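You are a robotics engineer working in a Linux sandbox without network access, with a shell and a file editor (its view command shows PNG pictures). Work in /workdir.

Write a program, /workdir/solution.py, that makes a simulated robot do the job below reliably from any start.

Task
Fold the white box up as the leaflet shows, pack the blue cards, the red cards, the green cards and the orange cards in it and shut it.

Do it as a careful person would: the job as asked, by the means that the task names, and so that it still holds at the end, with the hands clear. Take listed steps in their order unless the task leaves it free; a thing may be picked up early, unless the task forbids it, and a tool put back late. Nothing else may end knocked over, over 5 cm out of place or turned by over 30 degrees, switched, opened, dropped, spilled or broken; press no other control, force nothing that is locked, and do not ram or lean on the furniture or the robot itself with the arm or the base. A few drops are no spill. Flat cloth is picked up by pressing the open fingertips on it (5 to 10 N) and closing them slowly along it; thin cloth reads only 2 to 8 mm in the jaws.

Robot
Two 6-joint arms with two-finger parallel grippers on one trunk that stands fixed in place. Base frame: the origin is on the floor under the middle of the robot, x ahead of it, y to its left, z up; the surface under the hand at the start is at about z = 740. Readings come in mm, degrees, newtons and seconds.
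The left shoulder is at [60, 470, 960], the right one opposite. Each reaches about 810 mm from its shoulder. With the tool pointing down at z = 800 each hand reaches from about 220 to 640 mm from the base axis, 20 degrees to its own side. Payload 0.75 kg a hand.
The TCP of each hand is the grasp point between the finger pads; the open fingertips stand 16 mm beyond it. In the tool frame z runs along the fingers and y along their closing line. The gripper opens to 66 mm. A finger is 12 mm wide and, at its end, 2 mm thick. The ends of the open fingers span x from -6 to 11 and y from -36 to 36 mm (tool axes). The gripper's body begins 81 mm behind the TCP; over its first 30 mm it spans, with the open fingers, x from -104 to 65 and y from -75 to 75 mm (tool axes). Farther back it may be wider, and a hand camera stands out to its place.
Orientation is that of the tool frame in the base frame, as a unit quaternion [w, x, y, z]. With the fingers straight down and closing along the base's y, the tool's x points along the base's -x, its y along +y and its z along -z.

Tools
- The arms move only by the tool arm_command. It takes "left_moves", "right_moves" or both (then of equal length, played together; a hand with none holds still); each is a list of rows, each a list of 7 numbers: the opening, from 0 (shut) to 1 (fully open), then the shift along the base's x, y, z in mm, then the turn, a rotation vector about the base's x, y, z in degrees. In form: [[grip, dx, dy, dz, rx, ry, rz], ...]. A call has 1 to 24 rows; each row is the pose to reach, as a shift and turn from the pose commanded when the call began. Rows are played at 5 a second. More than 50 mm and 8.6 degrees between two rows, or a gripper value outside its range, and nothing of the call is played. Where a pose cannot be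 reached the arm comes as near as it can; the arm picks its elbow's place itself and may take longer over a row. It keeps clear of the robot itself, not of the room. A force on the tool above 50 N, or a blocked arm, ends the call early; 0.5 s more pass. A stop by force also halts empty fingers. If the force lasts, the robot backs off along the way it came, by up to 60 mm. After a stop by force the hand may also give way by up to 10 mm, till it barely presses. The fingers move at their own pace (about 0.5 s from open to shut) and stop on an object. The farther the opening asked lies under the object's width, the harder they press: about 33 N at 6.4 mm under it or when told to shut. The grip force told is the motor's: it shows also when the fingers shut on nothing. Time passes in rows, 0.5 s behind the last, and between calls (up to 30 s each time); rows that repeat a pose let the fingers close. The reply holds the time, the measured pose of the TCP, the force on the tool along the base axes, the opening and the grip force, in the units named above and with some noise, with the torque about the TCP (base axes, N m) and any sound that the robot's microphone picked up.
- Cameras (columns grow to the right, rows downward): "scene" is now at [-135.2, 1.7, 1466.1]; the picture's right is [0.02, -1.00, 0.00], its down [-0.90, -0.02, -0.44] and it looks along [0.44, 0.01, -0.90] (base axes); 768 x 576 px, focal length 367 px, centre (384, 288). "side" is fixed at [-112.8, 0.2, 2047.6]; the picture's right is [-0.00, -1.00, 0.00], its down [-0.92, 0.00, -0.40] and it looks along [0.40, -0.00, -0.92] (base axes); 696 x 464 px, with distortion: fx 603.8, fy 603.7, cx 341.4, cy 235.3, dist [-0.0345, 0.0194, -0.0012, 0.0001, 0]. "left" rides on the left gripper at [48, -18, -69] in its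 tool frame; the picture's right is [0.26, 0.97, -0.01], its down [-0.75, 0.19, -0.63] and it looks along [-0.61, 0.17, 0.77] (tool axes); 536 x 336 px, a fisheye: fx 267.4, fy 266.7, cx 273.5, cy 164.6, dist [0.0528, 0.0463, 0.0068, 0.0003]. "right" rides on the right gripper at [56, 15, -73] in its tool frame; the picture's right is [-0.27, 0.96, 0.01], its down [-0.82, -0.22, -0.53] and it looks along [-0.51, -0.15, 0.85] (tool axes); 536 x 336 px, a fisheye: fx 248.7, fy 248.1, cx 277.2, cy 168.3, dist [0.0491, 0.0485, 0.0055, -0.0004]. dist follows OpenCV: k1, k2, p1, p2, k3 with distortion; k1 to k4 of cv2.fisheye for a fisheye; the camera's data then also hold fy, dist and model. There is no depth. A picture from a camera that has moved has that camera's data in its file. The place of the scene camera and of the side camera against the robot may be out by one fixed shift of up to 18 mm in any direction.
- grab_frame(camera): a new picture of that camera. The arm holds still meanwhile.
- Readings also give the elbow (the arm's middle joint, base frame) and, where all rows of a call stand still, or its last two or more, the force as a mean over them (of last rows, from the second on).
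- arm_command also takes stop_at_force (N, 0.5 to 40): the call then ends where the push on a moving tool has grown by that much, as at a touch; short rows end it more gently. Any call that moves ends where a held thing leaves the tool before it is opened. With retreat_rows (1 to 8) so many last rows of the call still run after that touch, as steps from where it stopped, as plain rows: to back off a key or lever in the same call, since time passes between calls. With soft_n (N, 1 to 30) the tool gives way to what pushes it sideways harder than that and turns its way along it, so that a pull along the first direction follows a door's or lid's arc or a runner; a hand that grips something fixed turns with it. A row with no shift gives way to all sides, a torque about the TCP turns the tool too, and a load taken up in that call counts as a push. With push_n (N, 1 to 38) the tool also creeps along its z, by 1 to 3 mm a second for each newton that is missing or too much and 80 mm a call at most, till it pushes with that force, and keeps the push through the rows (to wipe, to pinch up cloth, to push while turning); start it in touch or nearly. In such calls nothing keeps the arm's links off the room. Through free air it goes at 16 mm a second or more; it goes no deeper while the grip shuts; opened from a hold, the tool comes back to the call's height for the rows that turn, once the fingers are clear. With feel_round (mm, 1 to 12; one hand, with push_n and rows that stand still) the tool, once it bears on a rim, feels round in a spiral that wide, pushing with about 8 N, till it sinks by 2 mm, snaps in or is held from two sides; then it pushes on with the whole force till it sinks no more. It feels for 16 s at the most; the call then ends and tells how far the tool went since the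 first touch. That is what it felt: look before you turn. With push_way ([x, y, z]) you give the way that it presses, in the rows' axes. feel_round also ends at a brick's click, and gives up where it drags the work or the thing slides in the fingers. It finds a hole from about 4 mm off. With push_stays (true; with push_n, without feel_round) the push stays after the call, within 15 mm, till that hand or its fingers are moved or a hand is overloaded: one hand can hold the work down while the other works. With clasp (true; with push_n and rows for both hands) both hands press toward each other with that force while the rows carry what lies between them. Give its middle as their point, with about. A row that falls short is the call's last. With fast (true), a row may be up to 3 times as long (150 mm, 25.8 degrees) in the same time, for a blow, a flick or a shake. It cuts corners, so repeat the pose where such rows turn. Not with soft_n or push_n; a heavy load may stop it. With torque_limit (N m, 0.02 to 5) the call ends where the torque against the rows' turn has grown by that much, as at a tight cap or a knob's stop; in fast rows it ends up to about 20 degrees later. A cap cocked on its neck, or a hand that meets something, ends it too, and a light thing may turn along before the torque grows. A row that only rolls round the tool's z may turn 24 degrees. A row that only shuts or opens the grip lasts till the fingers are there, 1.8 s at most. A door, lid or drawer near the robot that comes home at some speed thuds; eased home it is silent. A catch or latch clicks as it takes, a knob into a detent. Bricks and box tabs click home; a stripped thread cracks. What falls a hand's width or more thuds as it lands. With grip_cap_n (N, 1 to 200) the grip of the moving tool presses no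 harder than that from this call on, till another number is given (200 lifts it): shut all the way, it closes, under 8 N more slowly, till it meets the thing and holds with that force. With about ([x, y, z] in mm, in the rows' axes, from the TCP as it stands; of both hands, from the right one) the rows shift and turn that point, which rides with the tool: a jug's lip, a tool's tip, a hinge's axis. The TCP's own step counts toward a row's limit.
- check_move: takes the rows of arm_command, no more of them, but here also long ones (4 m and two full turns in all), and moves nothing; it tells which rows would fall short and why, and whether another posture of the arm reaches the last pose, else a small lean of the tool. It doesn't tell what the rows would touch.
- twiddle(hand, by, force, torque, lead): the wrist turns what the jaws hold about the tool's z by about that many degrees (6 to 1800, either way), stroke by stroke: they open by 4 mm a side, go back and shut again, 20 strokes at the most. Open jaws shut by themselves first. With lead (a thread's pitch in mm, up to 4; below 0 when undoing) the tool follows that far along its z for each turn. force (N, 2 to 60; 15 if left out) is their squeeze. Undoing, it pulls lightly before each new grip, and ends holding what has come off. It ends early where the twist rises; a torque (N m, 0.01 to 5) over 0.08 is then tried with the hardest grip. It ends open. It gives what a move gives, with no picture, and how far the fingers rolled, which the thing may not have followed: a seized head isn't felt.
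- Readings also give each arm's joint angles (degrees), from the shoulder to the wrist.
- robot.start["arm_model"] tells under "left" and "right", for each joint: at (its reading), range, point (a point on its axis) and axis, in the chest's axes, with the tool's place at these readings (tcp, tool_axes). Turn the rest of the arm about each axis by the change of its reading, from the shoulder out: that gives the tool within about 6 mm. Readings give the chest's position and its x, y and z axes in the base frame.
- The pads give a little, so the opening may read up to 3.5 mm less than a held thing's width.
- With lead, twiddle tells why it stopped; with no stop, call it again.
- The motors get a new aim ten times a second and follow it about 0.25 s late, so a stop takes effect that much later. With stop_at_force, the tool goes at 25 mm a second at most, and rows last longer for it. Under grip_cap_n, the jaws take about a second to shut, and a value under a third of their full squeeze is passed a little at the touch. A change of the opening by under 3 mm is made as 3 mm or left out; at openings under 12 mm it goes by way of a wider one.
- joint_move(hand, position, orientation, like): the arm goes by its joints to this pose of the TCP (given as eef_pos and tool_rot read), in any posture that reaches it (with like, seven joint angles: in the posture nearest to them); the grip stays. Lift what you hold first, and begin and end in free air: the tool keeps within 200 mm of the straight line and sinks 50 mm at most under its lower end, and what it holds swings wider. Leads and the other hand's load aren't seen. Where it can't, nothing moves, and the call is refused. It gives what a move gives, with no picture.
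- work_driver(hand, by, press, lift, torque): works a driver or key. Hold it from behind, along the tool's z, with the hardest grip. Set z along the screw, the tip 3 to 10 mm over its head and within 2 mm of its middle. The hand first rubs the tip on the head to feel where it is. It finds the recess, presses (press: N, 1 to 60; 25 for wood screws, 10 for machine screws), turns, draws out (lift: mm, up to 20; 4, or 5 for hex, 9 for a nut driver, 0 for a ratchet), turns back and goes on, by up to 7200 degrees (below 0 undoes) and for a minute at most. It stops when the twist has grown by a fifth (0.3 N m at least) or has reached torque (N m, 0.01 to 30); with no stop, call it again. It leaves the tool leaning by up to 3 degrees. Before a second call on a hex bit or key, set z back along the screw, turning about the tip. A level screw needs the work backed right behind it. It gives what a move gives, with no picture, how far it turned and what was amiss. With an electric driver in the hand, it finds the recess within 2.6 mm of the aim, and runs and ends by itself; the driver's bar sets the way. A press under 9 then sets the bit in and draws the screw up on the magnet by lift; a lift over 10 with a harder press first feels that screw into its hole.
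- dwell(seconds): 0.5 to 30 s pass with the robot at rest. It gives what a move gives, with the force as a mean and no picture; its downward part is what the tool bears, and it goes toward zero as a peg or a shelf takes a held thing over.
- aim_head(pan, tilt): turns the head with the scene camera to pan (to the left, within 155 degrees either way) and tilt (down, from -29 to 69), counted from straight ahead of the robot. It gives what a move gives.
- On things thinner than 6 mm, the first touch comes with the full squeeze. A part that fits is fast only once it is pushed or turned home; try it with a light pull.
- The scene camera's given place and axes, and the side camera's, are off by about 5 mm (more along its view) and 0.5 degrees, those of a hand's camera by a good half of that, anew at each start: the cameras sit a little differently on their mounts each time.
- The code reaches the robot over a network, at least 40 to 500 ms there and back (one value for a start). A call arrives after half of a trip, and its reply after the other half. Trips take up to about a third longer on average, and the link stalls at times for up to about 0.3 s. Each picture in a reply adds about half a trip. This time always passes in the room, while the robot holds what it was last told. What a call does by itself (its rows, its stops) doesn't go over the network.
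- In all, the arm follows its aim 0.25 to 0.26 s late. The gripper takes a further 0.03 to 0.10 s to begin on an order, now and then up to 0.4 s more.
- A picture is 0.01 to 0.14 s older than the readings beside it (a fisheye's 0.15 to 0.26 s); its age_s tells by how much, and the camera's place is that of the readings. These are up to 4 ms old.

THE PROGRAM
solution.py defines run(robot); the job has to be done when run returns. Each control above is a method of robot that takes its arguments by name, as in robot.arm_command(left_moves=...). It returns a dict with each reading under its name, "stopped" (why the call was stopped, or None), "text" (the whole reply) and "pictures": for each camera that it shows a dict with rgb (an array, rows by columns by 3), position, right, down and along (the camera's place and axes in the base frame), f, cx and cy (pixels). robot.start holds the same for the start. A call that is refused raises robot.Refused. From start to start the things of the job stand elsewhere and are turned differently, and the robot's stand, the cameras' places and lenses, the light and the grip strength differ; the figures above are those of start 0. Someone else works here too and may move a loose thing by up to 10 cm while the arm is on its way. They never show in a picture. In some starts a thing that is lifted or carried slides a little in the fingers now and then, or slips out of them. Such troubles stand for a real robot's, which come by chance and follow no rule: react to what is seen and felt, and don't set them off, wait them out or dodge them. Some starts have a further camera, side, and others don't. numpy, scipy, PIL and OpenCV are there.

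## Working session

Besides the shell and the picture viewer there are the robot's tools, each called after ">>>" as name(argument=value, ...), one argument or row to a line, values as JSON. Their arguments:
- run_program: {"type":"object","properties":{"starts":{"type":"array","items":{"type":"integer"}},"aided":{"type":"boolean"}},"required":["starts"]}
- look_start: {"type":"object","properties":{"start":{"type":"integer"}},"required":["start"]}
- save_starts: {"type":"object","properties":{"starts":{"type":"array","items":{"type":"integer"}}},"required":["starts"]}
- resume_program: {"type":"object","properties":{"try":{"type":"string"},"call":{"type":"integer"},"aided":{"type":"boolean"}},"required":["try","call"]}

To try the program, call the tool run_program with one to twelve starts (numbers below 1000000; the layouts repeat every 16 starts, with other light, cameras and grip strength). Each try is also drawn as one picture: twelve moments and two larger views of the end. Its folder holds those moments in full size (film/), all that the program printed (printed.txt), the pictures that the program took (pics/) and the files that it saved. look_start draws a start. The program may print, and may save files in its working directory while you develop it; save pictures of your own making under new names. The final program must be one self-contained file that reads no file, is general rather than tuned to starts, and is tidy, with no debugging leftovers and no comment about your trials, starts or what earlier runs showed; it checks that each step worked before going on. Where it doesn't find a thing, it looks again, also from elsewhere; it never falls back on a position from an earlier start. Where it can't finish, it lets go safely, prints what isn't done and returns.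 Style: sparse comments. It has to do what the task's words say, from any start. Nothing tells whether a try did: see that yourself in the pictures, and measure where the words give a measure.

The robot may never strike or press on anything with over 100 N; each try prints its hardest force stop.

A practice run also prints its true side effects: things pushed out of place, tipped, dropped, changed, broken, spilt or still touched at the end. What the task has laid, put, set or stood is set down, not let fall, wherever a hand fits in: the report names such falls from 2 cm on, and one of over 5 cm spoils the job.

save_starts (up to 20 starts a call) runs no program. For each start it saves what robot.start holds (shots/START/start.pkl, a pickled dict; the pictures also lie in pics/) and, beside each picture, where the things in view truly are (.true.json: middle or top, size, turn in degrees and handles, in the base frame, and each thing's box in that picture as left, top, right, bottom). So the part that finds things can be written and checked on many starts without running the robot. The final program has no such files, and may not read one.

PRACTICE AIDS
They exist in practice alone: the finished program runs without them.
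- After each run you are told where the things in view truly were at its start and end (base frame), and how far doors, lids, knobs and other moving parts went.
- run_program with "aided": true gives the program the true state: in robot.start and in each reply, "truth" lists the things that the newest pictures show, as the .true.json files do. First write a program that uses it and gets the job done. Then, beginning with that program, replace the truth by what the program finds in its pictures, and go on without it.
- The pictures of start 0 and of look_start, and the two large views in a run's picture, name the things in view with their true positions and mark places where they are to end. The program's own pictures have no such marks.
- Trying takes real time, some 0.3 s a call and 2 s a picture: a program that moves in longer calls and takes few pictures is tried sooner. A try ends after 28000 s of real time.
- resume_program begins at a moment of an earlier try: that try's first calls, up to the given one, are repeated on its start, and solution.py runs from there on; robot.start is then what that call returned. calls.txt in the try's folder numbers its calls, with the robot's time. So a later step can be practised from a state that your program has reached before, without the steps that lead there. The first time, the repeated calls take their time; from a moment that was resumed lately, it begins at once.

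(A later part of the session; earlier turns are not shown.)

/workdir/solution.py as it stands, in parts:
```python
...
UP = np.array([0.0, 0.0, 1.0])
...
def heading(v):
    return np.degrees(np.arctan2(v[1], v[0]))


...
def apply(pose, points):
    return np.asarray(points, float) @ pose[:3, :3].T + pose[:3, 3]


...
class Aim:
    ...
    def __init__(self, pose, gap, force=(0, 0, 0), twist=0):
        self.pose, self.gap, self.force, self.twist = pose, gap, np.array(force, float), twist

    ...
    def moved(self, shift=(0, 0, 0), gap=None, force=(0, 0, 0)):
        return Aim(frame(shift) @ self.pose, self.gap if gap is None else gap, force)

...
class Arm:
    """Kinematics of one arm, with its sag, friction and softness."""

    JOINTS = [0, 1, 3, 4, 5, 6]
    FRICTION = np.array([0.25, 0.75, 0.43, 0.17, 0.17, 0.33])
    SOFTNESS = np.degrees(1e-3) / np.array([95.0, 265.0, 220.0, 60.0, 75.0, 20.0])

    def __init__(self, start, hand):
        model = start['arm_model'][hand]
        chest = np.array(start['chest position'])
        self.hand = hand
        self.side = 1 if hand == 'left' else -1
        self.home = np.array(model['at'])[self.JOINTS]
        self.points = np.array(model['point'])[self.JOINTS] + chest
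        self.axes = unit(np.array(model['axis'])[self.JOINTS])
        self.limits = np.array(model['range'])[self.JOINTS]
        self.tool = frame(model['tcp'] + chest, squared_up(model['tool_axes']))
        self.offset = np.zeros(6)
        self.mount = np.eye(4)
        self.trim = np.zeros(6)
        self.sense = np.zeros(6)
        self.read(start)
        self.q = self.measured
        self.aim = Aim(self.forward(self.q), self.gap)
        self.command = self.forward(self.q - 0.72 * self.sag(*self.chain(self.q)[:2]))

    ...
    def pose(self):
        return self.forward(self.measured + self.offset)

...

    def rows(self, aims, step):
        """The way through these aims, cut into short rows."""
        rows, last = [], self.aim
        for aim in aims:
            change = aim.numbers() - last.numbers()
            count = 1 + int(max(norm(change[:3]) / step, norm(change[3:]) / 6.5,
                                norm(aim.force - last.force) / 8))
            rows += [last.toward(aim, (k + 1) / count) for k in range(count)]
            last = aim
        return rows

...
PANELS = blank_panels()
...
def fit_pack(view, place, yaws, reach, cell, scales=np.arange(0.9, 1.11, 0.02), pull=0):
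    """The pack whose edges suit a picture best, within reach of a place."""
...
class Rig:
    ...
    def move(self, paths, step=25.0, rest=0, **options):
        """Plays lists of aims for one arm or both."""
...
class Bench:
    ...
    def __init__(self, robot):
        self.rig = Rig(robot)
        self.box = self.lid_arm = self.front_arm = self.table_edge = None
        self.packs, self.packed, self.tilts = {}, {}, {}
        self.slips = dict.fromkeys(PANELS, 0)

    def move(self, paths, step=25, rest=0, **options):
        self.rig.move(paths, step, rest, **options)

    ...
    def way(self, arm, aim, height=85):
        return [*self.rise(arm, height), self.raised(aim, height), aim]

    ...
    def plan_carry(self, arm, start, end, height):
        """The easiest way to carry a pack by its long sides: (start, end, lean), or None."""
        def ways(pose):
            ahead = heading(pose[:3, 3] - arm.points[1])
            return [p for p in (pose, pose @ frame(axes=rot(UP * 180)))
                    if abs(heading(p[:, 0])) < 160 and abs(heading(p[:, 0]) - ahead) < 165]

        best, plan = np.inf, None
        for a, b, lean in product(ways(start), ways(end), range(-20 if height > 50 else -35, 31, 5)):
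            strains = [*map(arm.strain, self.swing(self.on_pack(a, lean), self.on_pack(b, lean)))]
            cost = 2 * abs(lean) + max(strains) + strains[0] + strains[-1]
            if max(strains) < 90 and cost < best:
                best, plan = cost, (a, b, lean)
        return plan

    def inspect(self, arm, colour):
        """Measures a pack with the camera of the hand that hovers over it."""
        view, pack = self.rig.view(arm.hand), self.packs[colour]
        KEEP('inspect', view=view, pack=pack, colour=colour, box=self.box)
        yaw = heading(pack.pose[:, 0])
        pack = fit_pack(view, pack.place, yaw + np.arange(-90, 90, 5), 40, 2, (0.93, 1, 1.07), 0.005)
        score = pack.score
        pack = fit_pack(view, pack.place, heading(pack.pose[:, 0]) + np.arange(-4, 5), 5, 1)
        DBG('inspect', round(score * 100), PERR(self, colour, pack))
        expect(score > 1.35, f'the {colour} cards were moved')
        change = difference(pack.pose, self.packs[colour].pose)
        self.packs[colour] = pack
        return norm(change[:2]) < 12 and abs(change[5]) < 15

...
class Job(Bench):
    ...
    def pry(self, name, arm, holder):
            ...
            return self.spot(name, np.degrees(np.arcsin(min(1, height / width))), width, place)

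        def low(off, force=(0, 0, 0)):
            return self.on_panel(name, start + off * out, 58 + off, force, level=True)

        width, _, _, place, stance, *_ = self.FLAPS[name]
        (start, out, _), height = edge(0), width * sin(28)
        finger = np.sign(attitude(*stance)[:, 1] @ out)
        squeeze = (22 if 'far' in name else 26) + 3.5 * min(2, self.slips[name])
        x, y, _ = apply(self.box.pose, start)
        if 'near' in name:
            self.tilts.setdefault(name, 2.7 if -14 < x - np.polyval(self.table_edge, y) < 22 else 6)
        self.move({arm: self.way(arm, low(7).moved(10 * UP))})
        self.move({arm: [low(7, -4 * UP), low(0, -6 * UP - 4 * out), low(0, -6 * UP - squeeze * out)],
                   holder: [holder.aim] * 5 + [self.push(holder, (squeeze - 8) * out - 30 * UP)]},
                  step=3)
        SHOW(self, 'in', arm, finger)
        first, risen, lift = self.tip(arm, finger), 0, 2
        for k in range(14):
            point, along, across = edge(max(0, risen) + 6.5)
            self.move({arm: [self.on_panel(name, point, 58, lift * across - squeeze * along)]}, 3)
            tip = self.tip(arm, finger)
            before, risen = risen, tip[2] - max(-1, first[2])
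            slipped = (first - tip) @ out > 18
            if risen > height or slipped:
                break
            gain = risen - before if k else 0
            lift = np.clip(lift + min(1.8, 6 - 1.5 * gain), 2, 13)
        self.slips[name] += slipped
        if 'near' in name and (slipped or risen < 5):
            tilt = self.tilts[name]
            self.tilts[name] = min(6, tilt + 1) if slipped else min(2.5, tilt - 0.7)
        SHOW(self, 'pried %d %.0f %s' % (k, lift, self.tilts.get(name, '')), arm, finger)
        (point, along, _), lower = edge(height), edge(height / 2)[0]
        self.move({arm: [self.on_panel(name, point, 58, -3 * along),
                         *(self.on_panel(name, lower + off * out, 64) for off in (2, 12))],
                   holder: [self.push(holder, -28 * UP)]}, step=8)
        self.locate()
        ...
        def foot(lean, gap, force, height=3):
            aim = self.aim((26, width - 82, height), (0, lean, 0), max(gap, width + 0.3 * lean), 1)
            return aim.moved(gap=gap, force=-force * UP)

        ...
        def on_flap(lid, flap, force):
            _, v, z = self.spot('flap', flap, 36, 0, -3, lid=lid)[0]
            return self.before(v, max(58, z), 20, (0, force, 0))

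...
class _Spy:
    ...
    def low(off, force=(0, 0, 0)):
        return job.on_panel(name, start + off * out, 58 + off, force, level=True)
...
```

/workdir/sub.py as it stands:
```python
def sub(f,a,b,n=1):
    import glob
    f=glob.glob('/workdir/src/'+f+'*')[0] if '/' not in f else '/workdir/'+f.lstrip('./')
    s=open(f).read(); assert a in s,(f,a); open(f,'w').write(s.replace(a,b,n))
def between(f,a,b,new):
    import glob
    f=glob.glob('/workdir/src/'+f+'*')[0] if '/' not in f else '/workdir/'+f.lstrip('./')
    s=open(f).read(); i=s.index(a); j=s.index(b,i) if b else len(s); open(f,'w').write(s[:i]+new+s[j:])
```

```bash
cd /workdir; for d in runs/048_* runs/053_* runs/060_* runs/064_*; do echo "$d: $(grep -h AGAIN $d/log.txt | sed 's/.*AGAIN//' | tr '\n' ';') || $(grep -h ' pried ' $d/log.txt | awk '{print $3"/"$4}' | tr '\n' ' ')"; done | cut -c6-250
```

```text
048_start11:  laying the box ready; raising the front wall; locking the inner wall; locking the inner wall; locking the inner wall; || 3/4 5/4 7/4 
048_start13:  raising the front wall; raising the front wall; raising the front wall; || 3/4 6/6 5/4 
048_start16:  raising the front wall; locking the inner wall; locking the inner wall; locking the inner wall; || 3/4 6/4 5/4 
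048_start2:  raising the front wall; locking the inner wall; locking the inner wall; locking the inner wall; || 5/6 7/7 4/4 
048_start3:  raising the front wall; locking the inner wall; locking the inner wall; locking the inner wall; || 3/4 5/6 4/4 
048_start5:  raising the front wall; locking the inner wall; locking the inner wall; locking the inner wall; || 2/4 13/13 6/4 
048_start6:  raising the front wall; raising the front wall; locking the inner wall; locking the inner wall; locking the inner wall; || 3/4 5/6 4/4 
048_start7:  raising the front wall; raising the front wall; raising the front wall; || 7/7 6/6 4/4 
053_start10:  laying the box ready; packing the red cards; || 3/4 5/4 5/6 5/9 8/13 
053_start14:  folding the near side; folding the near wing; packing the red cards; packing the red cards; || 6/9 13/13 7/7 9/13 13/13 5/9 
053_start15:  laying the box ready; laying the box ready; || 
053_start3:  packing the red cards; || 2/4 5/6 6/7 6/11 7/11 
053_start5:  shutting the lid; || 4/4 13/13 5/7 5/6 9/13 
053_start6:  locking the inner wall; locking the inner wall; || 3/4 4/4 
053_start8:  || 5/6 5/6 7/9 7/11 7/11 
053_start9:  laying the box ready; folding the near wing; folding the near wing; || 3/4 6/6 4/6 13/13 13/13 
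060_start11:  || 4/4 6/6 6/7 6/7 6/9 
060_start12:  folding the near side; folding the near side; folding the near side; || 3/4 3/6 4/6 3/6 
060_start13:  raising the front wall; shutting the lid; shutting the lid; shutting the lid; || 3/4 6/6 5/6 6/6 8/13 
060_start14:  folding the flap; shutting the lid; shutting the lid; shutting the lid; || 7/7 5/9 8/11 6/9 5/7 
060_start15:  shutting the lid; shutting the lid; shutting the lid; || 6/4 6/7 7/9 6/9 6/9 
060_start2:  shutting the lid; || 6/6 6/7 5/9 4/7 6/9 
060_start7:  folding the flap; packing the red cards; shutting the lid; shutting the lid; shutting the lid; || 8/9 6/7 8/11 5/9 6/9 
060_start9:  || 3/4 6/6 6/7 6/9 7/13 
064_start17:  || 3/2 5/4 5/5 4/4 6/10 
064_start20:  || 4/2 6/5 6/7 7/8 8/11 
064_start22:  packing the orange cards; packing the orange cards; || 3/2 5/4 5/6 5/4 7/9 
064_start28:  shutting the lid; || 4/4 6/5 5/7 6/11 6/7 
064_start29:  shutting the lid; || 5/7 5/2 6/9 4/3 7/11 
064_start30:  || 5/6 6/5 6/9 5/9 6/5 
064_start31:  shutting the lid; shutting the lid; || 5/6 6/7 8/11 6/9 8/9 
064_start32:  folding the near side; folding the near wing; || 3/2 3/4 5/2 4/9 4/9 7/12 7/10 
```

```bash
cd /workdir && for d in runs/060_* runs/064_*; do echo "$d"; grep -h ' pried ' $d/log.txt | cut -c1-110; done | awk '{print}' | grep -E "runs|d\((-?[2-9][0-9]|-?[0-9]+ -?[2-9][0-9])" 
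```

```text
runs/060_start11
116 pried 6 6 2.3 (-117 41 32) d(30 -9 2) F(-1 1 -2) g57.6 | Lside=10
377 pried 6 9 2.3 (-27 262 44) d(-27 -56 20) F(-6 5 1) g57.6 | flap=39
runs/060_start12
114 pried 3 6 2.3 (-100 35 27) d(53 -15 9) F(2 0 -4) g57.5 | 
136 pried 4 6 2.3 (-95 33 31) d(56 -17 6) F(1 2 -4) g58.0 | 
157 pried 3 6 2.3 (-91 31 28) d(61 -19 8) F(1 0 -4) g57.5 | 
runs/060_start13
399 pried 8 13 2.3 (-26 257 47) d(-26 -60 21) F(-4 4 1) g57.9 | flap=38
runs/060_start14
runs/060_start15
runs/060_start2
runs/060_start7
420 pried 6 9 2.3 (-20 265 45) d(-20 -54 22) F(-3 2 2) g58.3 | (398 -159 747 0 0) flap=45
runs/060_start9
runs/064_start17
runs/064_start20
372 pried 8 11  (-27 259 44) d(-27 -59 20) F(-5 5 1) g58.0 | (399 170 740 180 0) flap=37
runs/064_start22
389 pried 7 9  (-25 261 44) d(-25 -58 22) F(-2 4 1) g58.4 | flap=41
runs/064_start28
393 pried 6 7  (-22 268 41) d(-22 -50 17) F(-4 3 2) g58.5 | flap=40
runs/064_start29
runs/064_start30
344 pried 6 5  (-26 268 39) d(-26 -49 14) F(-5 4 1) g58.2 | (400 -163 748 1 0) flap=41
runs/064_start31
375 pried 6 9 3.7 (-117 214 33) d(21 -1 8) F(-8 -2 1) g59.4 | Lwing=69
runs/064_start32
101 pried 3 4 6 (-91 32 27) d(62 -18 8) F(0 -1 -3) g57.6 | 
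325 pried 4 9  (76 187 9) d(-64 -38 -13) F(4 -4 -1) g58.3 | Rwing=2
364 pried 4 9 6 (-87 222 30) d(55 7 16) F(1 2 -2) g57.6 | 
389 pried 7 12 6 (-89 219 36) d(51 4 15) F(-4 -2 -3) g58.5 | Lwing=116
```

```bash
cd /workdir && python3 - <<'E'
from sub import *
sub('d_', "        self.slips = dict.fromkeys(PANELS, 0)\n", "")
sub('e_', "        self.slips[name] += slipped\n", "")
sub('e_', """        squeeze = (22 if 'far' in name else 26) + 3.5 * min(2, self.slips[name])
        x, y, _ = apply(self.box.pose, start)
        if 'near' in name:
            self.tilts.setdefault(name, 2.7 if -14 < x - np.polyval(self.table_edge, y) < 22 else 6)
        self.move({arm: self.way(arm, low(7).moved(10 * UP))})
        self.move({arm: [low(7, -4 * UP), low(0, -6 * UP - 4 * out), low(0, -6 * UP - squeeze * out)],
""", """        touch = apply(self.box.pose, start)
        squeeze = min(26, arm.strength(touch, self.box.pose[:3, :3] @ out))
        if 'near' in name:
            margin = touch[0] - np.polyval(self.table_edge, touch[1])
            self.tilts.setdefault(name, 2.7 if -14 < margin < 22 else 6)
        self.move({arm: self.way(arm, low(7).moved(10 * UP))})
        self.move({arm: [low(7, -4 * UP), *(low(0, -6 * UP - n * out) for n in (4, squeeze))],
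""")
sub('a_', """    def rows(self, aims, step):""", """    def strength(self, point, way):
        \"\"\"The hardest level push that the shoulder can give at a point without stalling.\"\"\"
        return self.SHOULDER_TORQUE / abs(np.cross(point - self.points[0], way)[2])

    def rows(self, aims, step):""")
sub('a_', """    def __init__(self, start, hand):""", """    def __init__(self, start, hand):""")
sub('a_', "60.0, 75.0, 20.0])\n", "60.0, 75.0, 20.0])\n    SHOULDER_TORQUE = 11000.0\n")
E
./build >/dev/null; awk 'length>100{print FILENAME": "FNR": "length": "$0}' solution.py; ./dry 2>&1 | tail -40
```

```text
solution.py: 1182: 101:         for a, b, lean in product(ways(start), ways(end), range(-20 if height > 50 else -35, 31, 5)):
solution.py: 1193: 101:         pack = fit_pack(view, pack.place, yaw + np.arange(-90, 90, 5), 40, 2, (0.93, 1, 1.07), 0.005)
solution.py: 1591: 102:             self.move({arm: [foot(lean, 0, 3, 6.5 - lean / 4) for lean in range(10, -1, -1)]}, rest=1)
solution.py: 1734: 103:         self.move({helper: [*map(on_flap, [lid] * 6, np.linspace(flap, 104, 6), np.arange(0, 4, 0.7))],
Traceback (most recent call last):
  File "/workdir/./dry", line 48, in <module>
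    import collections; G["_S"]["r"]=collections.defaultdict(float)
                        ~^^^^^^
KeyError: '_S'
```

```bash
cd /workdir && grep -n "strength\|slips\|SHOULDER" src/*.py; sed -n 1,12p dry; cat smoke | head -12
```

```text
src/a_core.py:144:    SHOULDER_TORQUE = 11000.0
src/a_core.py:228:    def strength(self, point, way):
src/a_core.py:230:        return self.SHOULDER_TORQUE / abs(np.cross(point - self.points[0], way)[2])
src/b_vision.py:203:def edge_strength(view, pixels, normals, reach):
src/b_vision.py:216:    steps, slope, strength, _ = edge_strength(view, pixels, normals, reach)
src/b_vision.py:218:    best = np.clip((strength * (1 - 0.3 * abs(steps) / reach)).argmax(1), 1, len(steps) - 2)
src/b_vision.py:220:    found = (strength[rows, best] > 0.04) & (b >= a) & (b >= c)
src/b_vision.py:229:    _, slope, strength, clear = edge_strength(view, pixels, normals, 1)
src/b_vision.py:232:    strength = np.maximum(strength, 0.7 * abs(slope) * shaded[panel, None])
src/b_vision.py:233:    marks = 2 * np.tanh((strength * [0.5, 0.85, 1, 0.85, 0.5]).max(1).clip(0) / 0.12) - 1
src/e_steps.py:97:        squeeze = min(26, arm.strength(touch, self.box.pose[:3, :3] @ out))
#!/usr/bin/env python3
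# kinematic dry run of the dev build: prints calls with tight reach/limits/clearance
import sys,os,pickle,inspect,numpy as np
os.chdir('/tmp'); G={'__name__':'sol'}; exec(compile(open('/workdir/solution.py').read(),'solution.py','exec'),G); globals().update({k:v for k,v in G.items() if k[:2]!='__'})
from scipy.spatial import cKDTree
def boxpts(x,y,z):
    g=np.array(np.meshgrid(*[np.linspace(a,b,2+int(abs(b-a)/14)) for a,b in (x,y,z)])).reshape(3,-1).T
    return g[((g==g.min(0))|(g==g.max(0))).any(1)]
BODY=np.vstack([boxpts((-30,50),(-68,68),(-111,-81)),boxpts((-35,35),(-36,36),(-235,-111)),boxpts((-104,-30),(-25,25),(-135,-75))])
def cloud(arm,pose,gap):
    f=[[3.2+sx*(5+.21*d),s*(gap/2+t*(2+.45*d)),16-d] for d in range(0,81,10) for s in(1,-1) for sx in(1,-1) for t in(0,1)]
    c=np.array([52,-17*arm.side,-71])+boxpts((-13,13),(-13,13),(-13,13))
#!/usr/bin/env python3
# replays a run's calibration, then runs every step with stale pictures and no checks: catches crashes only
import sys,os,pickle,numpy as np
os.chdir('/tmp'); G={'__name__':'sol'}; exec(compile(open('/workdir/solution.py').read(),'solution.py','exec'),G)
L=pickle.load(open('/workdir/runs/040_start16/log.pkl','rb'))[0]; P={c:r for _,_,_,r in L for c in r['pictures']}
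class R:
    start=pickle.load(open('/workdir/shots/16/start.pkl','rb')); Refused=KeyError; n=0
    def __getattr__(s,name):
        def f(**kw):
            s.n+=1
            if s.n<=len(L) and L[s.n-1][1]==name and L[s.n-1][2].get('camera')==kw.get('camera'): return L[s.n-1][3]
            return P[kw['camera']] if name=='grab_frame' else L[-2][3]
```

```bash
cd /workdir && python3 - <<'E'
from sub import *
sub('d_', """        best, plan = np.inf, None
        for a, b, lean in product(ways(start), ways(end), range(-20 if height > 50 else -35, 31, 5)):
""", """        best, plan, leans = np.inf, None, range(-20 if height > 50 else -35, 31, 5)
        for a, b, lean in product(ways(start), ways(end), leans):
""")
sub('d_', """        yaw = heading(pack.pose[:, 0])
        pack = fit_pack(view, pack.place, yaw + np.arange(-90, 90, 5), 40, 2, (0.93, 1, 1.07), 0.005)
""", """        yaws = heading(pack.pose[:, 0]) + np.arange(-90, 90, 5)
        pack = fit_pack(view, pack.place, yaws, 40, 2, (0.93, 1, 1.07), 0.005)
""")
sub('e_', """            self.move({arm: [foot(lean, 0, 3, 6.5 - lean / 4) for lean in range(10, -1, -1)]}, rest=1)
""", """            self.move({arm: [foot(a, 0, 3, 6.5 - a / 4) for a in range(10, -1, -1)]}, rest=1)
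""")
sub('e_', """        self.move({helper: [*map(on_flap, [lid] * 6, np.linspace(flap, 104, 6), np.arange(0, 4, 0.7))],
""", """        self.move({helper: [on_flap(lid, flap + (104 - flap) * k / 5, 0.7 * k) for k in range(6)],
""")
E
./build >/dev/null; awk 'length>100{print FILENAME": "FNR": "length": "$0}' solution.py; TRIES=5 ./build all; ./dry 2>&1 | cut -c1-150 | tail -30; ./smoke 2>&1 | tail -5 | cut -c1-200
```

```text
40 ['l', 'r'] nearside fold_flap:16>pry:17 {'hands': 10}
41 ['r'] nearside fold_flap:16>pry:24 {'hands': 9}
42 ['r'] nearside fold_flap:16>pry:24 {'hands': 12}
43 ['r'] nearside fold_flap:16>pry:24 {'hands': 12}
44 ['r'] nearside fold_flap:16>pry:24 {'hands': 13}
164 ['l', 'r'] locking lock_front:6>flatten:9>work_against:8 {'hands': 17}
165 ['r'] locking lock_front:6>flatten:14 {'hands': 17}
231 ['r'] nearwing fold_flap:14>hold:5 {'lim': 7}
233 ['l', 'r'] nearwing fold_flap:16>pry:17 {'lim': 7, 'hands': 13}
234 ['l'] nearwing fold_flap:16>pry:24 {'hands': 7}
235 ['l'] nearwing fold_flap:16>pry:24 {'hands': 8}
236 ['l'] nearwing fold_flap:16>pry:24 {'hands': 9}
237 ['l', 'r'] nearwing fold_flap:16>pry:37 {'lim': 7}
242 ['r'] nearwing fold_flap:24>withdraw:3 {'lim': 7}
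DONE
dry ok: 349 moves, 898 s
457 shut (-74 -305 223) d(-74 -251 168) F(-1 0 -2) g66.0 | 
465 look [77, -51, -57] err 0.9 0.0 y0.2 fs+83 ns+62 flap+48 nbe+68| 
465 AGAIN shutting the lid
466 DONE
```

>>> run_program(
  starts=[12,32,18,19,21,23,24,25,26,27],
  aided=true,
)

```text
start 12: the program ran to its end; ended at 1510 s after 732 calls; force stops 0; side effects: none; picture: runs/067_start12/film.png
truly, at the start (base frame, mm): white box middle [401.0, -1.0, 742.0], turned 7.0 degrees; blue cards middle [533.0, 395.0, 749.0], turned 81.0 degrees; white box inside top [401.0, 0.0, 743.0], turned 7.0 degrees; red cards middle [432.0, -282.0, 749.0], turned 125.0 degrees; green cards middle [311.0, 410.0, 749.0], turned -127.0 degrees; orange cards middle [641.0, -221.0, 749.0], turned -64.0 degrees; white box lid flap middle [362.0, 300.0, 742.0], turned to 0.0 degrees (shut 90.0, open 0.0); white box right lid wing middle [494.0, 223.0, 742.0], turned to 0.0 degrees (shut 90.0, open 0.0); white box lid middle [374.0, 204.0, 742.0], turned to 0.0 degrees (shut 90.0, open 0.0); white box back wall middle [387.0, 104.0, 742.0], turned to -0.0 degrees (shut 90.0, open 0.0); white box right back ear middle [517.0, 120.0, 742.0], turned to 0.0 degrees (shut 90.0, open 0.0); white box left lid wing middle [254.0, 192.0, 742.0], turned to 0.0 degrees (shut 90.0, open 0.0); white box left side middle [271.0, -18.0, 742.0], turned to 0.0 degrees (shut 90.0, open 0.0); white box left front ear middle [285.0, -125.0, 742.0], turned to -0.0 degrees (shut 90.0, open 0.0); white box front wall middle [415.0, -107.0, 742.0], turned to -0.0 degrees (shut 90.0, open 0.0); white box wall top middle [418.0, -135.0, 742.0], turned to -0.0 degrees (shut 90.0, open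 0.0)
truly, at the end (base frame, mm): white box middle [480.0, -148.0, 742.0], turned -6.0 degrees; blue cards middle [434.0, -135.0, 752.0], turned 81.0 degrees; white box inside top [481.0, -146.0, 743.0], turned -6.0 degrees; red cards middle [515.0, -149.0, 752.0], turned -96.0 degrees; green cards middle [520.0, -144.0, 769.0], turned -96.0 degrees; orange cards middle [433.0, -135.0, 769.0], turned 82.0 degrees; white box wall top middle [472.0, -226.0, 791.0], turned to 88.7 degrees (shut 90.0, open 0.0); white box lid flap middle [498.0, 12.0, 935.0], turned to 59.9 degrees (shut 90.0, open 0.0); white box front wall middle [472.0, -229.0, 766.0], turned to 89.4 degrees (shut 90.0, open 0.0); white box inner wall middle [472.0, -222.0, 767.0], turned to 90.4 degrees (shut 90.0, open 0.0); white box lid middle [496.0, -5.0, 848.0], turned to 20.9 degrees (shut 90.0, open 0.0); white box right front ear middle [549.0, -235.0, 767.0], turned to 89.6 degrees (shut 90.0, open 0.0); white box left front ear middle [395.0, -218.0, 767.0], turned to 89.6 degrees (shut 90.0, open 0.0); box leaflet middle [707.0, 110.0, 873.0], turned -80.0 degrees; white box left lid wing middle [393.0, -10.0, 858.0], turned to 91.3 degrees (shut 90.0, open 0.0); white box right lid wing middle [601.0, -32.0, 858.0], turned to 75.7 degrees (shut 90.0, open 0.0)
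truly, parts that move: white box lid flap turns from 90 (shut) to 0 (open) degrees: 0 at the start, 0 to 115.3 on the way, 59.9 at the end; white box right lid wing turns from 90 (shut) to 0 (open) degrees: 0 at the start, 0 to 172 on the way, 75.7 at the end; white box lid turns from 90 (shut) to 0 (open) degrees: 0 at the start, 0 to 41.3 on the way, 20.9 at the end; white box back wall turns from 90 (shut) to 0 (open) degrees: -0 at the start, -0.5 to 91.4 on the way, 83 at the end; white box right back ear turns from 90 (shut) to 0 (open) degrees: 0 at the start, -9.8 to 172 on the way, 92.2 at the end; white box left lid wing turns from 90 (shut) to 0 (open) degrees: 0 at the start, 0 to 172 on the way, 91.3 at the end; white box left side turns from 90 (shut) to 0 (open) degrees: 0 at the start, 0 to 137.3 on the way, 89.1 at the end; white box left front ear turns from 90 (shut) to 0 (open) degrees: -0 at the start, -4.9 to 172 on the way, 89.6 at the end
folding the near wing: left hand out of reach, approached as far as the arm can: row 3 (row 3: the arm would meet the robot's body; short by 7.0 mm and 1.0 degrees)
shutting the lid: the box does not look as it should
shutting the lid: the box does not look as it should
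shutting the lid: the box does not look as it should
shutting the lid: the box does not look as it should
shutting the lid: the box does not look as it should
EXC

start 32: the program ran to its end; ended at 956 s after 463 calls; force stops 0; side effects: none; picture: runs/067_start32/film.png
truly, at the start (base frame, mm): white box middle [396.0, -119.0, 742.0], turned -13.0 degrees; blue cards middle [296.0, -354.0, 750.0], turned 15.0 degrees; white box inside top [396.0, -117.0, 743.0], turned -13.0 degrees; red cards middle [373.0, 264.0, 750.0], turned -36.0 degrees; green cards middle [515.0, -391.0, 750.0], turned -160.0 degrees; orange cards middle [445.0, 348.0, 750.0], turned 169.0 degrees; white box left lid wing middle [327.0, 114.0, 742.0], turned to 0.0 degrees (shut 90.0, open 0.0); white box left back ear middle [293.0, 14.0, 742.0], turned to 0.0 degrees (shut 90.0, open 0.0); white box lid middle [444.0, 83.0, 742.0], turned to 0.0 degrees (shut 90.0, open 0.0); white box back wall middle [420.0, -16.0, 742.0], turned to -0.0 degrees (shut 90.0, open 0.0); white box lid flap middle [466.0, 177.0, 742.0], turned to 0.0 degrees (shut 90.0, open 0.0); white box left side middle [268.0, -89.0, 742.0], turned to 0.0 degrees (shut 90.0, open 0.0); white box right lid wing middle [562.0, 58.0, 742.0], turned to 0.0 degrees (shut 90.0, open 0.0); white box left front ear middle [243.0, -193.0, 742.0], turned to -0.0 degrees (shut 90.0, open 0.0); white box right back ear middle [548.0, -46.0, 742.0], turned to 0.0 degrees (shut 90.0, open 0.0); white box front wall middle [371.0, -222.0, 742.0], turned to -0.0 degrees (shut 90.0, open 0.0)
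truly, at the end (base frame, mm): white box middle [405.0, -175.0, 742.0], turned 0.0 degrees; blue cards middle [330.0, -445.0, 750.0], turned 15.0 degrees; white box inside top [405.0, -173.0, 743.0], turned 0.0 degrees; red cards middle [323.0, 316.0, 750.0], turned 0.0 degrees; green cards middle [515.0, -391.0, 750.0], turned -160.0 degrees; orange cards middle [445.0, 348.0, 750.0], turned 169.0 degrees; white box lid flap middle [408.0, 129.0, 742.0], turned to 0.1 degrees (shut 90.0, open 0.0); white box wall top middle [405.0, -253.0, 791.0], turned to 84.0 degrees (shut 90.0, open 0.0); white box front wall middle [404.0, -256.0, 767.0], turned to 89.4 degrees (shut 90.0, open 0.0); white box inner wall middle [405.0, -249.0, 768.0], turned to 95.1 degrees (shut 90.0, open 0.0); white box left front ear middle [327.0, -252.0, 766.0], turned to 89.6 degrees (shut 90.0, open 0.0); white box lid middle [407.0, 33.0, 742.0], turned to -0.0 degrees (shut 90.0, open 0.0); white box right lid wing middle [510.0, 35.0, 761.0], turned to 86.6 degrees (shut 90.0, open 0.0); white box left lid wing middle [291.0, 37.0, 755.0], turned to 42.1 degrees (shut 90.0, open 0.0); white box left side middle [299.0, -174.0, 767.0], turned to 90.4 degrees (shut 90.0, open 0.0); white box right side middle [512.0, -175.0, 767.0], turned to 89.2 degrees (shut 90.0, open 0.0)
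truly, parts that move: white box left lid wing turns from 90 (shut) to 0 (open) degrees: 0 at the start, 0 to 46.5 on the way, 42.1 at the end; white box left back ear turns from 90 (shut) to 0 (open) degrees: 0 at the start, -13.2 to 172 on the way, 82.1 at the end; white box lid turns from 90 (shut) to 0 (open) degrees: 0 at the start, -0.2 to 1.4 on the way, -0 at the end; white box back wall turns from 90 (shut) to 0 (open) degrees: -0 at the start, -0.1 to 0.8 on the way, -0 at the end; white box lid flap turns from 90 (shut) to 0 (open) degrees: 0 at the start, 0 to 0.1 on the way, 0.1 at the end; white box left side turns from 90 (shut) to 0 (open) degrees: 0 at the start, 0 to 136.1 on the way, 90.4 at the end; white box right lid wing turns from 90 (shut) to 0 (open) degrees: 0 at the start, 0 to 172 on the way, 86.6 at the end; white box left front ear turns from 90 (shut) to 0 (open) degrees: -0 at the start, -2.1 to 172 on the way, 89.6 at the end
laying the box ready: the blue cards are not between the fingers
folding the near wing: stopped in row 1 (left hand): the arm was blocked (hand on something outside); the commanded pose is now the measured one
folding the near wing: stopped in row 1 (left hand): the arm was blocked (hand on something outside); the commanded pose is now the measured one
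folding the near wing: stopped in row 1 (left hand): the arm was blocked (hand on something outside); the commanded pose is now the measured one
EXC

start 18: the program ran to its end; ended at 1045 s after 513 calls; force stops 0; side effects: none; picture: runs/067_start18/film.png
truly, at the start (base frame, mm): white box middle [397.0, -72.0, 749.0], turned 14.0 degrees; blue cards middle [385.0, -375.0, 757.0], turned 126.0 degrees; white box inside top [397.0, -70.0, 750.0], turned 14.0 degrees; red cards middle [650.0, -229.0, 757.0], turned 118.0 degrees; green cards middle [271.0, 359.0, 757.0], turned -46.0 degrees; orange cards middle [431.0, 387.0, 757.0], turned -110.0 degrees; white box left lid wing middle [228.0, 102.0, 749.0], turned to 0.0 degrees (shut 90.0, open 0.0); white box lid middle [346.0, 129.0, 749.0], turned to 0.0 degrees (shut 90.0, open 0.0); white box left side middle [270.0, -104.0, 749.0], turned to 0.0 degrees (shut 90.0, open 0.0); white box left front ear middle [296.0, -208.0, 749.0], turned to -0.0 degrees (shut 90.0, open 0.0); white box left back ear middle [244.0, -2.0, 749.0], turned to 0.0 degrees (shut 90.0, open 0.0); white box back wall middle [371.0, 31.0, 749.0], turned to -0.0 degrees (shut 90.0, open 0.0); white box front wall middle [423.0, -175.0, 749.0], turned to -0.0 degrees (shut 90.0, open 0.0); white box wall top middle [430.0, -202.0, 749.0], turned to -0.0 degrees (shut 90.0, open 0.0); white box lid flap middle [322.0, 222.0, 749.0], turned to 0.0 degrees (shut 90.0, open 0.0); white box inner wall middle [437.0, -229.0, 749.0], turned to -0.0 degrees (shut 90.0, open 0.0)
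truly, at the end (base frame, mm): white box middle [403.0, -27.0, 749.0], turned 0.0 degrees; blue cards middle [361.0, -25.0, 760.0], turned 91.0 degrees; white box inside top [403.0, -26.0, 750.0], turned 0.0 degrees; red cards middle [441.0, -19.0, 760.0], turned -90.0 degrees; green cards middle [442.0, -20.0, 778.0], turned 90.0 degrees; orange cards middle [362.0, -21.0, 778.0], turned 90.0 degrees; white box left front ear middle [326.0, -106.0, 774.0], turned to 89.6 degrees (shut 90.0, open 0.0); white box wall top middle [403.0, -106.0, 798.0], turned to 88.7 degrees (shut 90.0, open 0.0); white box front wall middle [403.0, -109.0, 774.0], turned to 89.4 degrees (shut 90.0, open 0.0); white box inner wall middle [403.0, -102.0, 774.0], turned to 91.2 degrees (shut 90.0, open 0.0); white box lid flap middle [403.0, -98.0, 774.0], turned to 85.9 degrees (shut 90.0, open 0.0); white box left back ear middle [324.0, 50.0, 774.0], turned to 90.4 degrees (shut 90.0, open 0.0); white box right front ear middle [481.0, -106.0, 774.0], turned to 89.6 degrees (shut 90.0, open 0.0); white box left side middle [296.0, -28.0, 774.0], turned to 89.4 degrees (shut 90.0, open 0.0); white box back wall middle [403.0, 55.0, 774.0], turned to 88.1 degrees (shut 90.0, open 0.0); white box left lid wing middle [301.0, -24.0, 777.0], turned to 88.8 degrees (shut 90.0, open 0.0)
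truly, parts that move: white box left lid wing turns from 90 (shut) to 0 (open) degrees: 0 at the start, 0 to 172 on the way, 88.8 at the end; white box lid turns from 90 (shut) to 0 (open) degrees: 0 at the start, 0 to 93.1 on the way, 93.1 at the end; white box left side turns from 90 (shut) to 0 (open) degrees: 0 at the start, 0 to 137.1 on the way, 89.4 at the end; white box left front ear turns from 90 (shut) to 0 (open) degrees: -0 at the start, -3.4 to 172 on the way, 89.6 at the end; white box left back ear turns from 90 (shut) to 0 (open) degrees: 0 at the start, -11.9 to 172 on the way, 90.4 at the end; white box back wall turns from 90 (shut) to 0 (open) degrees: -0 at the start, -0.2 to 90.6 on the way, 88.1 at the end; white box front wall turns from 90 (shut) to 0 (open) degrees: -0 at the start, -0 to 91.6 on the way, 89.4 at the end; white box wall top turns from 90 (shut) to 0 (open) degrees: -0 at the start, -0.1 to 157.8 on the way, 88.7 at the end
DONE

start 19: the program ran to its end; ended at 1248 s after 666 calls; force stops 0; side effects: none; picture: runs/067_start19/film.png
truly, at the start (base frame, mm): white box middle [355.0, -21.0, 732.0], turned 6.0 degrees; blue cards middle [334.0, -354.0, 740.0], turned 179.0 degrees; white box inside top [355.0, -19.0, 733.0], turned 6.0 degrees; red cards middle [536.0, -380.0, 740.0], turned -41.0 degrees; green cards middle [339.0, 376.0, 740.0], turned -173.0 degrees; orange cards middle [569.0, 236.0, 740.0], turned -164.0 degrees; white box lid middle [332.0, 185.0, 732.0], turned to 0.0 degrees (shut 90.0, open 0.0); white box right lid wing middle [452.0, 201.0, 732.0], turned to 0.0 degrees (shut 90.0, open 0.0); white box back wall middle [343.0, 84.0, 732.0], turned to -0.0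 degrees (shut 90.0, open 0.0); white box right back ear middle [474.0, 99.0, 732.0], turned to 0.0 degrees (shut 90.0, open 0.0); white box inner wall middle [373.0, -182.0, 732.0], turned to -0.0 degrees (shut 90.0, open 0.0); white box wall top middle [370.0, -154.0, 732.0], turned to -0.0 degrees (shut 90.0, open 0.0); white box front wall middle [367.0, -127.0, 732.0], turned to -0.0 degrees (shut 90.0, open 0.0); white box lid flap middle [321.0, 281.0, 732.0], turned to 0.0 degrees (shut 90.0, open 0.0); white box left lid wing middle [212.0, 175.0, 732.0], turned to 0.0 degrees (shut 90.0, open 0.0); white box left front ear middle [237.0, -142.0, 732.0], turned to -0.0 degrees (shut 90.0, open 0.0)
truly, at the end (base frame, mm): white box middle [400.0, -31.0, 732.0], turned -2.0 degrees; blue cards middle [360.0, -23.0, 743.0], turned 88.0 degrees; white box inside top [400.0, -29.0, 733.0], turned -2.0 degrees; red cards middle [439.0, -26.0, 743.0], turned 87.0 degrees; green cards middle [439.0, -25.0, 761.0], turned -92.0 degrees; orange cards middle [360.0, -17.0, 761.0], turned 87.0 degrees; white box left front ear middle [320.0, -107.0, 756.0], turned to 89.6 degrees (shut 90.0, open 0.0); white box wall top middle [397.0, -110.0, 781.0], turned to 90.5 degrees (shut 90.0, open 0.0); white box front wall middle [397.0, -113.0, 756.0], turned to 89.4 degrees (shut 90.0, open 0.0); white box inner wall middle [397.0, -106.0, 757.0], turned to 88.7 degrees (shut 90.0, open 0.0); white box lid flap middle [397.0, -101.0, 757.0], turned to 85.8 degrees (shut 90.0, open 0.0); white box left back ear middle [324.0, 50.0, 756.0], turned to 89.4 degrees (shut 90.0, open 0.0); white box right front ear middle [475.0, -112.0, 757.0], turned to 89.6 degrees (shut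 90.0, open 0.0); white box left side middle [294.0, -27.0, 756.0], turned to 90.2 degrees (shut 90.0, open 0.0); white box left lid wing middle [298.0, -23.0, 760.0], turned to 90.2 degrees (shut 90.0, open 0.0); white box back wall middle [403.0, 52.0, 756.0], turned to 87.5 degrees (shut 90.0, open 0.0)
truly, parts that move: white box lid turns from 90 (shut) to 0 (open) degrees: 0 at the start, -0.5 to 93.9 on the way, 93.9 at the end; white box right lid wing turns from 90 (shut) to 0 (open) degrees: 0 at the start, 0 to 172 on the way, 87.8 at the end; white box back wall turns from 90 (shut) to 0 (open) degrees: -0 at the start, -0.9 to 90.5 on the way, 87.5 at the end; white box right back ear turns from 90 (shut) to 0 (open) degrees: 0 at the start, -10.9 to 172 on the way, 89.5 at the end; white box inner wall turns from 90 (shut) to 0 (open) degrees: -0 at the start, -0 to 109.4 on the way, 88.7 at the end; white box wall top turns from 90 (shut) to 0 (open) degrees: -0 at the start, -0 to 157.5 on the way, 90.5 at the end; white box front wall turns from 90 (shut) to 0 (open) degrees: -0 at the start, -0 to 91.5 on the way, 89.4 at the end; white box lid flap turns from 90 (shut) to 0 (open) degrees: 0 at the start, -0.1 to 124.5 on the way, 85.8 at the end
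laying the box ready: the orange cards were moved
folding the near wing: stopped in row 1 (left hand): the arm was blocked (hand on something outside); the commanded pose is now the measured one
folding the near wing: stopped in row 1 (left hand): the arm was blocked (hand on something outside); the commanded pose is now the measured one
folding the near wing: stopped in row 1 (left hand): the arm was blocked (hand on something outside); the commanded pose is now the measured one
folding the near wing: stopped in row 1 (left hand): the arm was blocked (hand on something outside); the commanded pose is now the measured one
DONE

start 21: the program ran to its end; ended at 1108 s after 584 calls; force stops 0; side effects: none; picture: runs/067_start21/film.png
truly, at the start (base frame, mm): white box middle [432.0, -111.0, 732.0], turned 2.0 degrees; blue cards middle [328.0, 316.0, 739.0], turned -85.0 degrees; white box inside top [432.0, -110.0, 733.0], turned 2.0 degrees; red cards middle [560.0, -346.0, 739.0], turned -24.0 degrees; green cards middle [459.0, 366.0, 739.0], turned 69.0 degrees; orange cards middle [374.0, -366.0, 739.0], turned 114.0 degrees; white box inner wall middle [438.0, -273.0, 732.0], turned to -0.0 degrees (shut 90.0, open 0.0); white box wall top middle [437.0, -245.0, 732.0], turned to -0.0 degrees (shut 90.0, open 0.0); white box front wall middle [436.0, -217.0, 732.0], turned to -0.0 degrees (shut 90.0, open 0.0); white box left lid wing middle [303.0, 94.0, 732.0], turned to 0.0 degrees (shut 90.0, open 0.0); white box left back ear middle [297.0, -11.0, 732.0], turned to 0.0 degrees (shut 90.0, open 0.0); white box left front ear middle [305.0, -224.0, 732.0], turned to -0.0 degrees (shut 90.0, open 0.0); white box lid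 middle [424.0, 96.0, 732.0], turned to 0.0 degrees (shut 90.0, open 0.0); white box right front ear middle [567.0, -213.0, 732.0], turned to -0.0 degrees (shut 90.0, open 0.0); white box back wall middle [428.0, -5.0, 732.0], turned to -0.0 degrees (shut 90.0, open 0.0); white box lid flap middle [420.0, 192.0, 732.0], turned to 0.0 degrees (shut 90.0, open 0.0)
truly, at the end (base frame, mm): white box middle [409.0, -31.0, 732.0], turned 0.0 degrees; blue cards middle [366.0, -19.0, 742.0], turned 89.0 degrees; white box inside top [409.0, -29.0, 733.0], turned 0.0 degrees; red cards middle [448.0, -28.0, 742.0], turned 89.0 degrees; orange cards middle [367.0, -28.0, 759.0], turned -91.0 degrees; white box left front ear middle [332.0, -109.0, 756.0], turned to 89.6 degrees (shut 90.0, open 0.0); white box wall top middle [409.0, -109.0, 781.0], turned to 94.2 degrees (shut 90.0, open 0.0); white box front wall middle [409.0, -113.0, 757.0], turned to 89.4 degrees (shut 90.0, open 0.0); white box inner wall middle [409.0, -105.0, 756.0], turned to 85.0 degrees (shut 90.0, open 0.0); white box lid flap middle [409.0, -101.0, 757.0], turned to 85.9 degrees (shut 90.0, open 0.0); white box left back ear middle [331.0, 48.0, 756.0], turned to 89.4 degrees (shut 90.0, open 0.0); white box right front ear middle [487.0, -109.0, 757.0], turned to 89.6 degrees (shut 90.0, open 0.0); white box left side middle [303.0, -30.0, 757.0], turned to 90.1 degrees (shut 90.0, open 0.0); white box left lid wing middle [308.0, -26.0, 760.0], turned to 90.6 degrees (shut 90.0, open 0.0); white box back wall middle [410.0, 52.0, 757.0], turned to 87.5 degrees (shut 90.0, open 0.0)
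truly, parts that move: white box inner wall turns from 90 (shut) to 0 (open) degrees: -0 at the start, -0 to 108.2 on the way, 85 at the end; white box wall top turns from 90 (shut) to 0 (open) degrees: -0 at the start, -0 to 157.6 on the way, 94.2 at the end; white box front wall turns from 90 (shut) to 0 (open) degrees: -0 at the start, -0 to 91.5 on the way, 89.4 at the end; white box left lid wing turns from 90 (shut) to 0 (open) degrees: 0 at the start, -0.1 to 172 on the way, 90.6 at the end; white box left back ear turns from 90 (shut) to 0 (open) degrees: 0 at the start, -12.6 to 172 on the way, 89.4 at the end; white box left front ear turns from 90 (shut) to 0 (open) degrees: -0 at the start, -6.3 to 172 on the way, 89.6 at the end; white box lid turns from 90 (shut) to 0 (open) degrees: 0 at the start, -0.6 to 93.8 on the way, 93.8 at the end; white box right front ear turns from 90 (shut) to 0 (open) degrees: -0 at the start, -0.1 to 172 on the way, 89.6 at the end
packing the blue cards: the blue cards slipped out of the fingers
packing the red cards: the red cards were moved
DONE

start 23: the program ran to its end; ended at 1336 s after 695 calls; force stops 0; side effects: none; picture: runs/067_start23/film.png
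truly, at the start (base frame, mm): white box middle [490.0, -18.0, 747.0], turned -3.0 degrees; blue cards middle [533.0, 363.0, 755.0], turned 51.0 degrees; white box inside top [490.0, -16.0, 748.0], turned -3.0 degrees; red cards middle [523.0, -344.0, 755.0], turned -115.0 degrees; green cards middle [405.0, 371.0, 755.0], turned -165.0 degrees; orange cards middle [331.0, -349.0, 755.0], turned 101.0 degrees; white box left front ear middle [354.0, -119.0, 747.0], turned to -0.0 degrees (shut 90.0, open 0.0); white box left back ear middle [364.0, 94.0, 747.0], turned to 0.0 degrees (shut 90.0, open 0.0); white box left lid wing middle [380.0, 198.0, 747.0], turned to 0.0 degrees (shut 90.0, open 0.0); white box left side middle [359.0, -11.0, 747.0], turned to 0.0 degrees (shut 90.0, open 0.0); white box front wall middle [485.0, -124.0, 747.0], turned to -0.0 degrees (shut 90.0, open 0.0); white box wall top middle [483.0, -152.0, 747.0], turned to -0.0 degrees (shut 90.0, open 0.0); white box inner wall middle [482.0, -179.0, 747.0], turned to -0.0 degrees (shut 90.0, open 0.0); white box back wall middle [495.0, 88.0, 747.0], turned to -0.0 degrees (shut 90.0, open 0.0); white box lid middle [500.0, 189.0, 747.0], turned to 0.0 degrees (shut 90.0, open 0.0); white box lid flap middle [505.0, 286.0, 747.0], turned to 0.0 degrees (shut 90.0, open 0.0)
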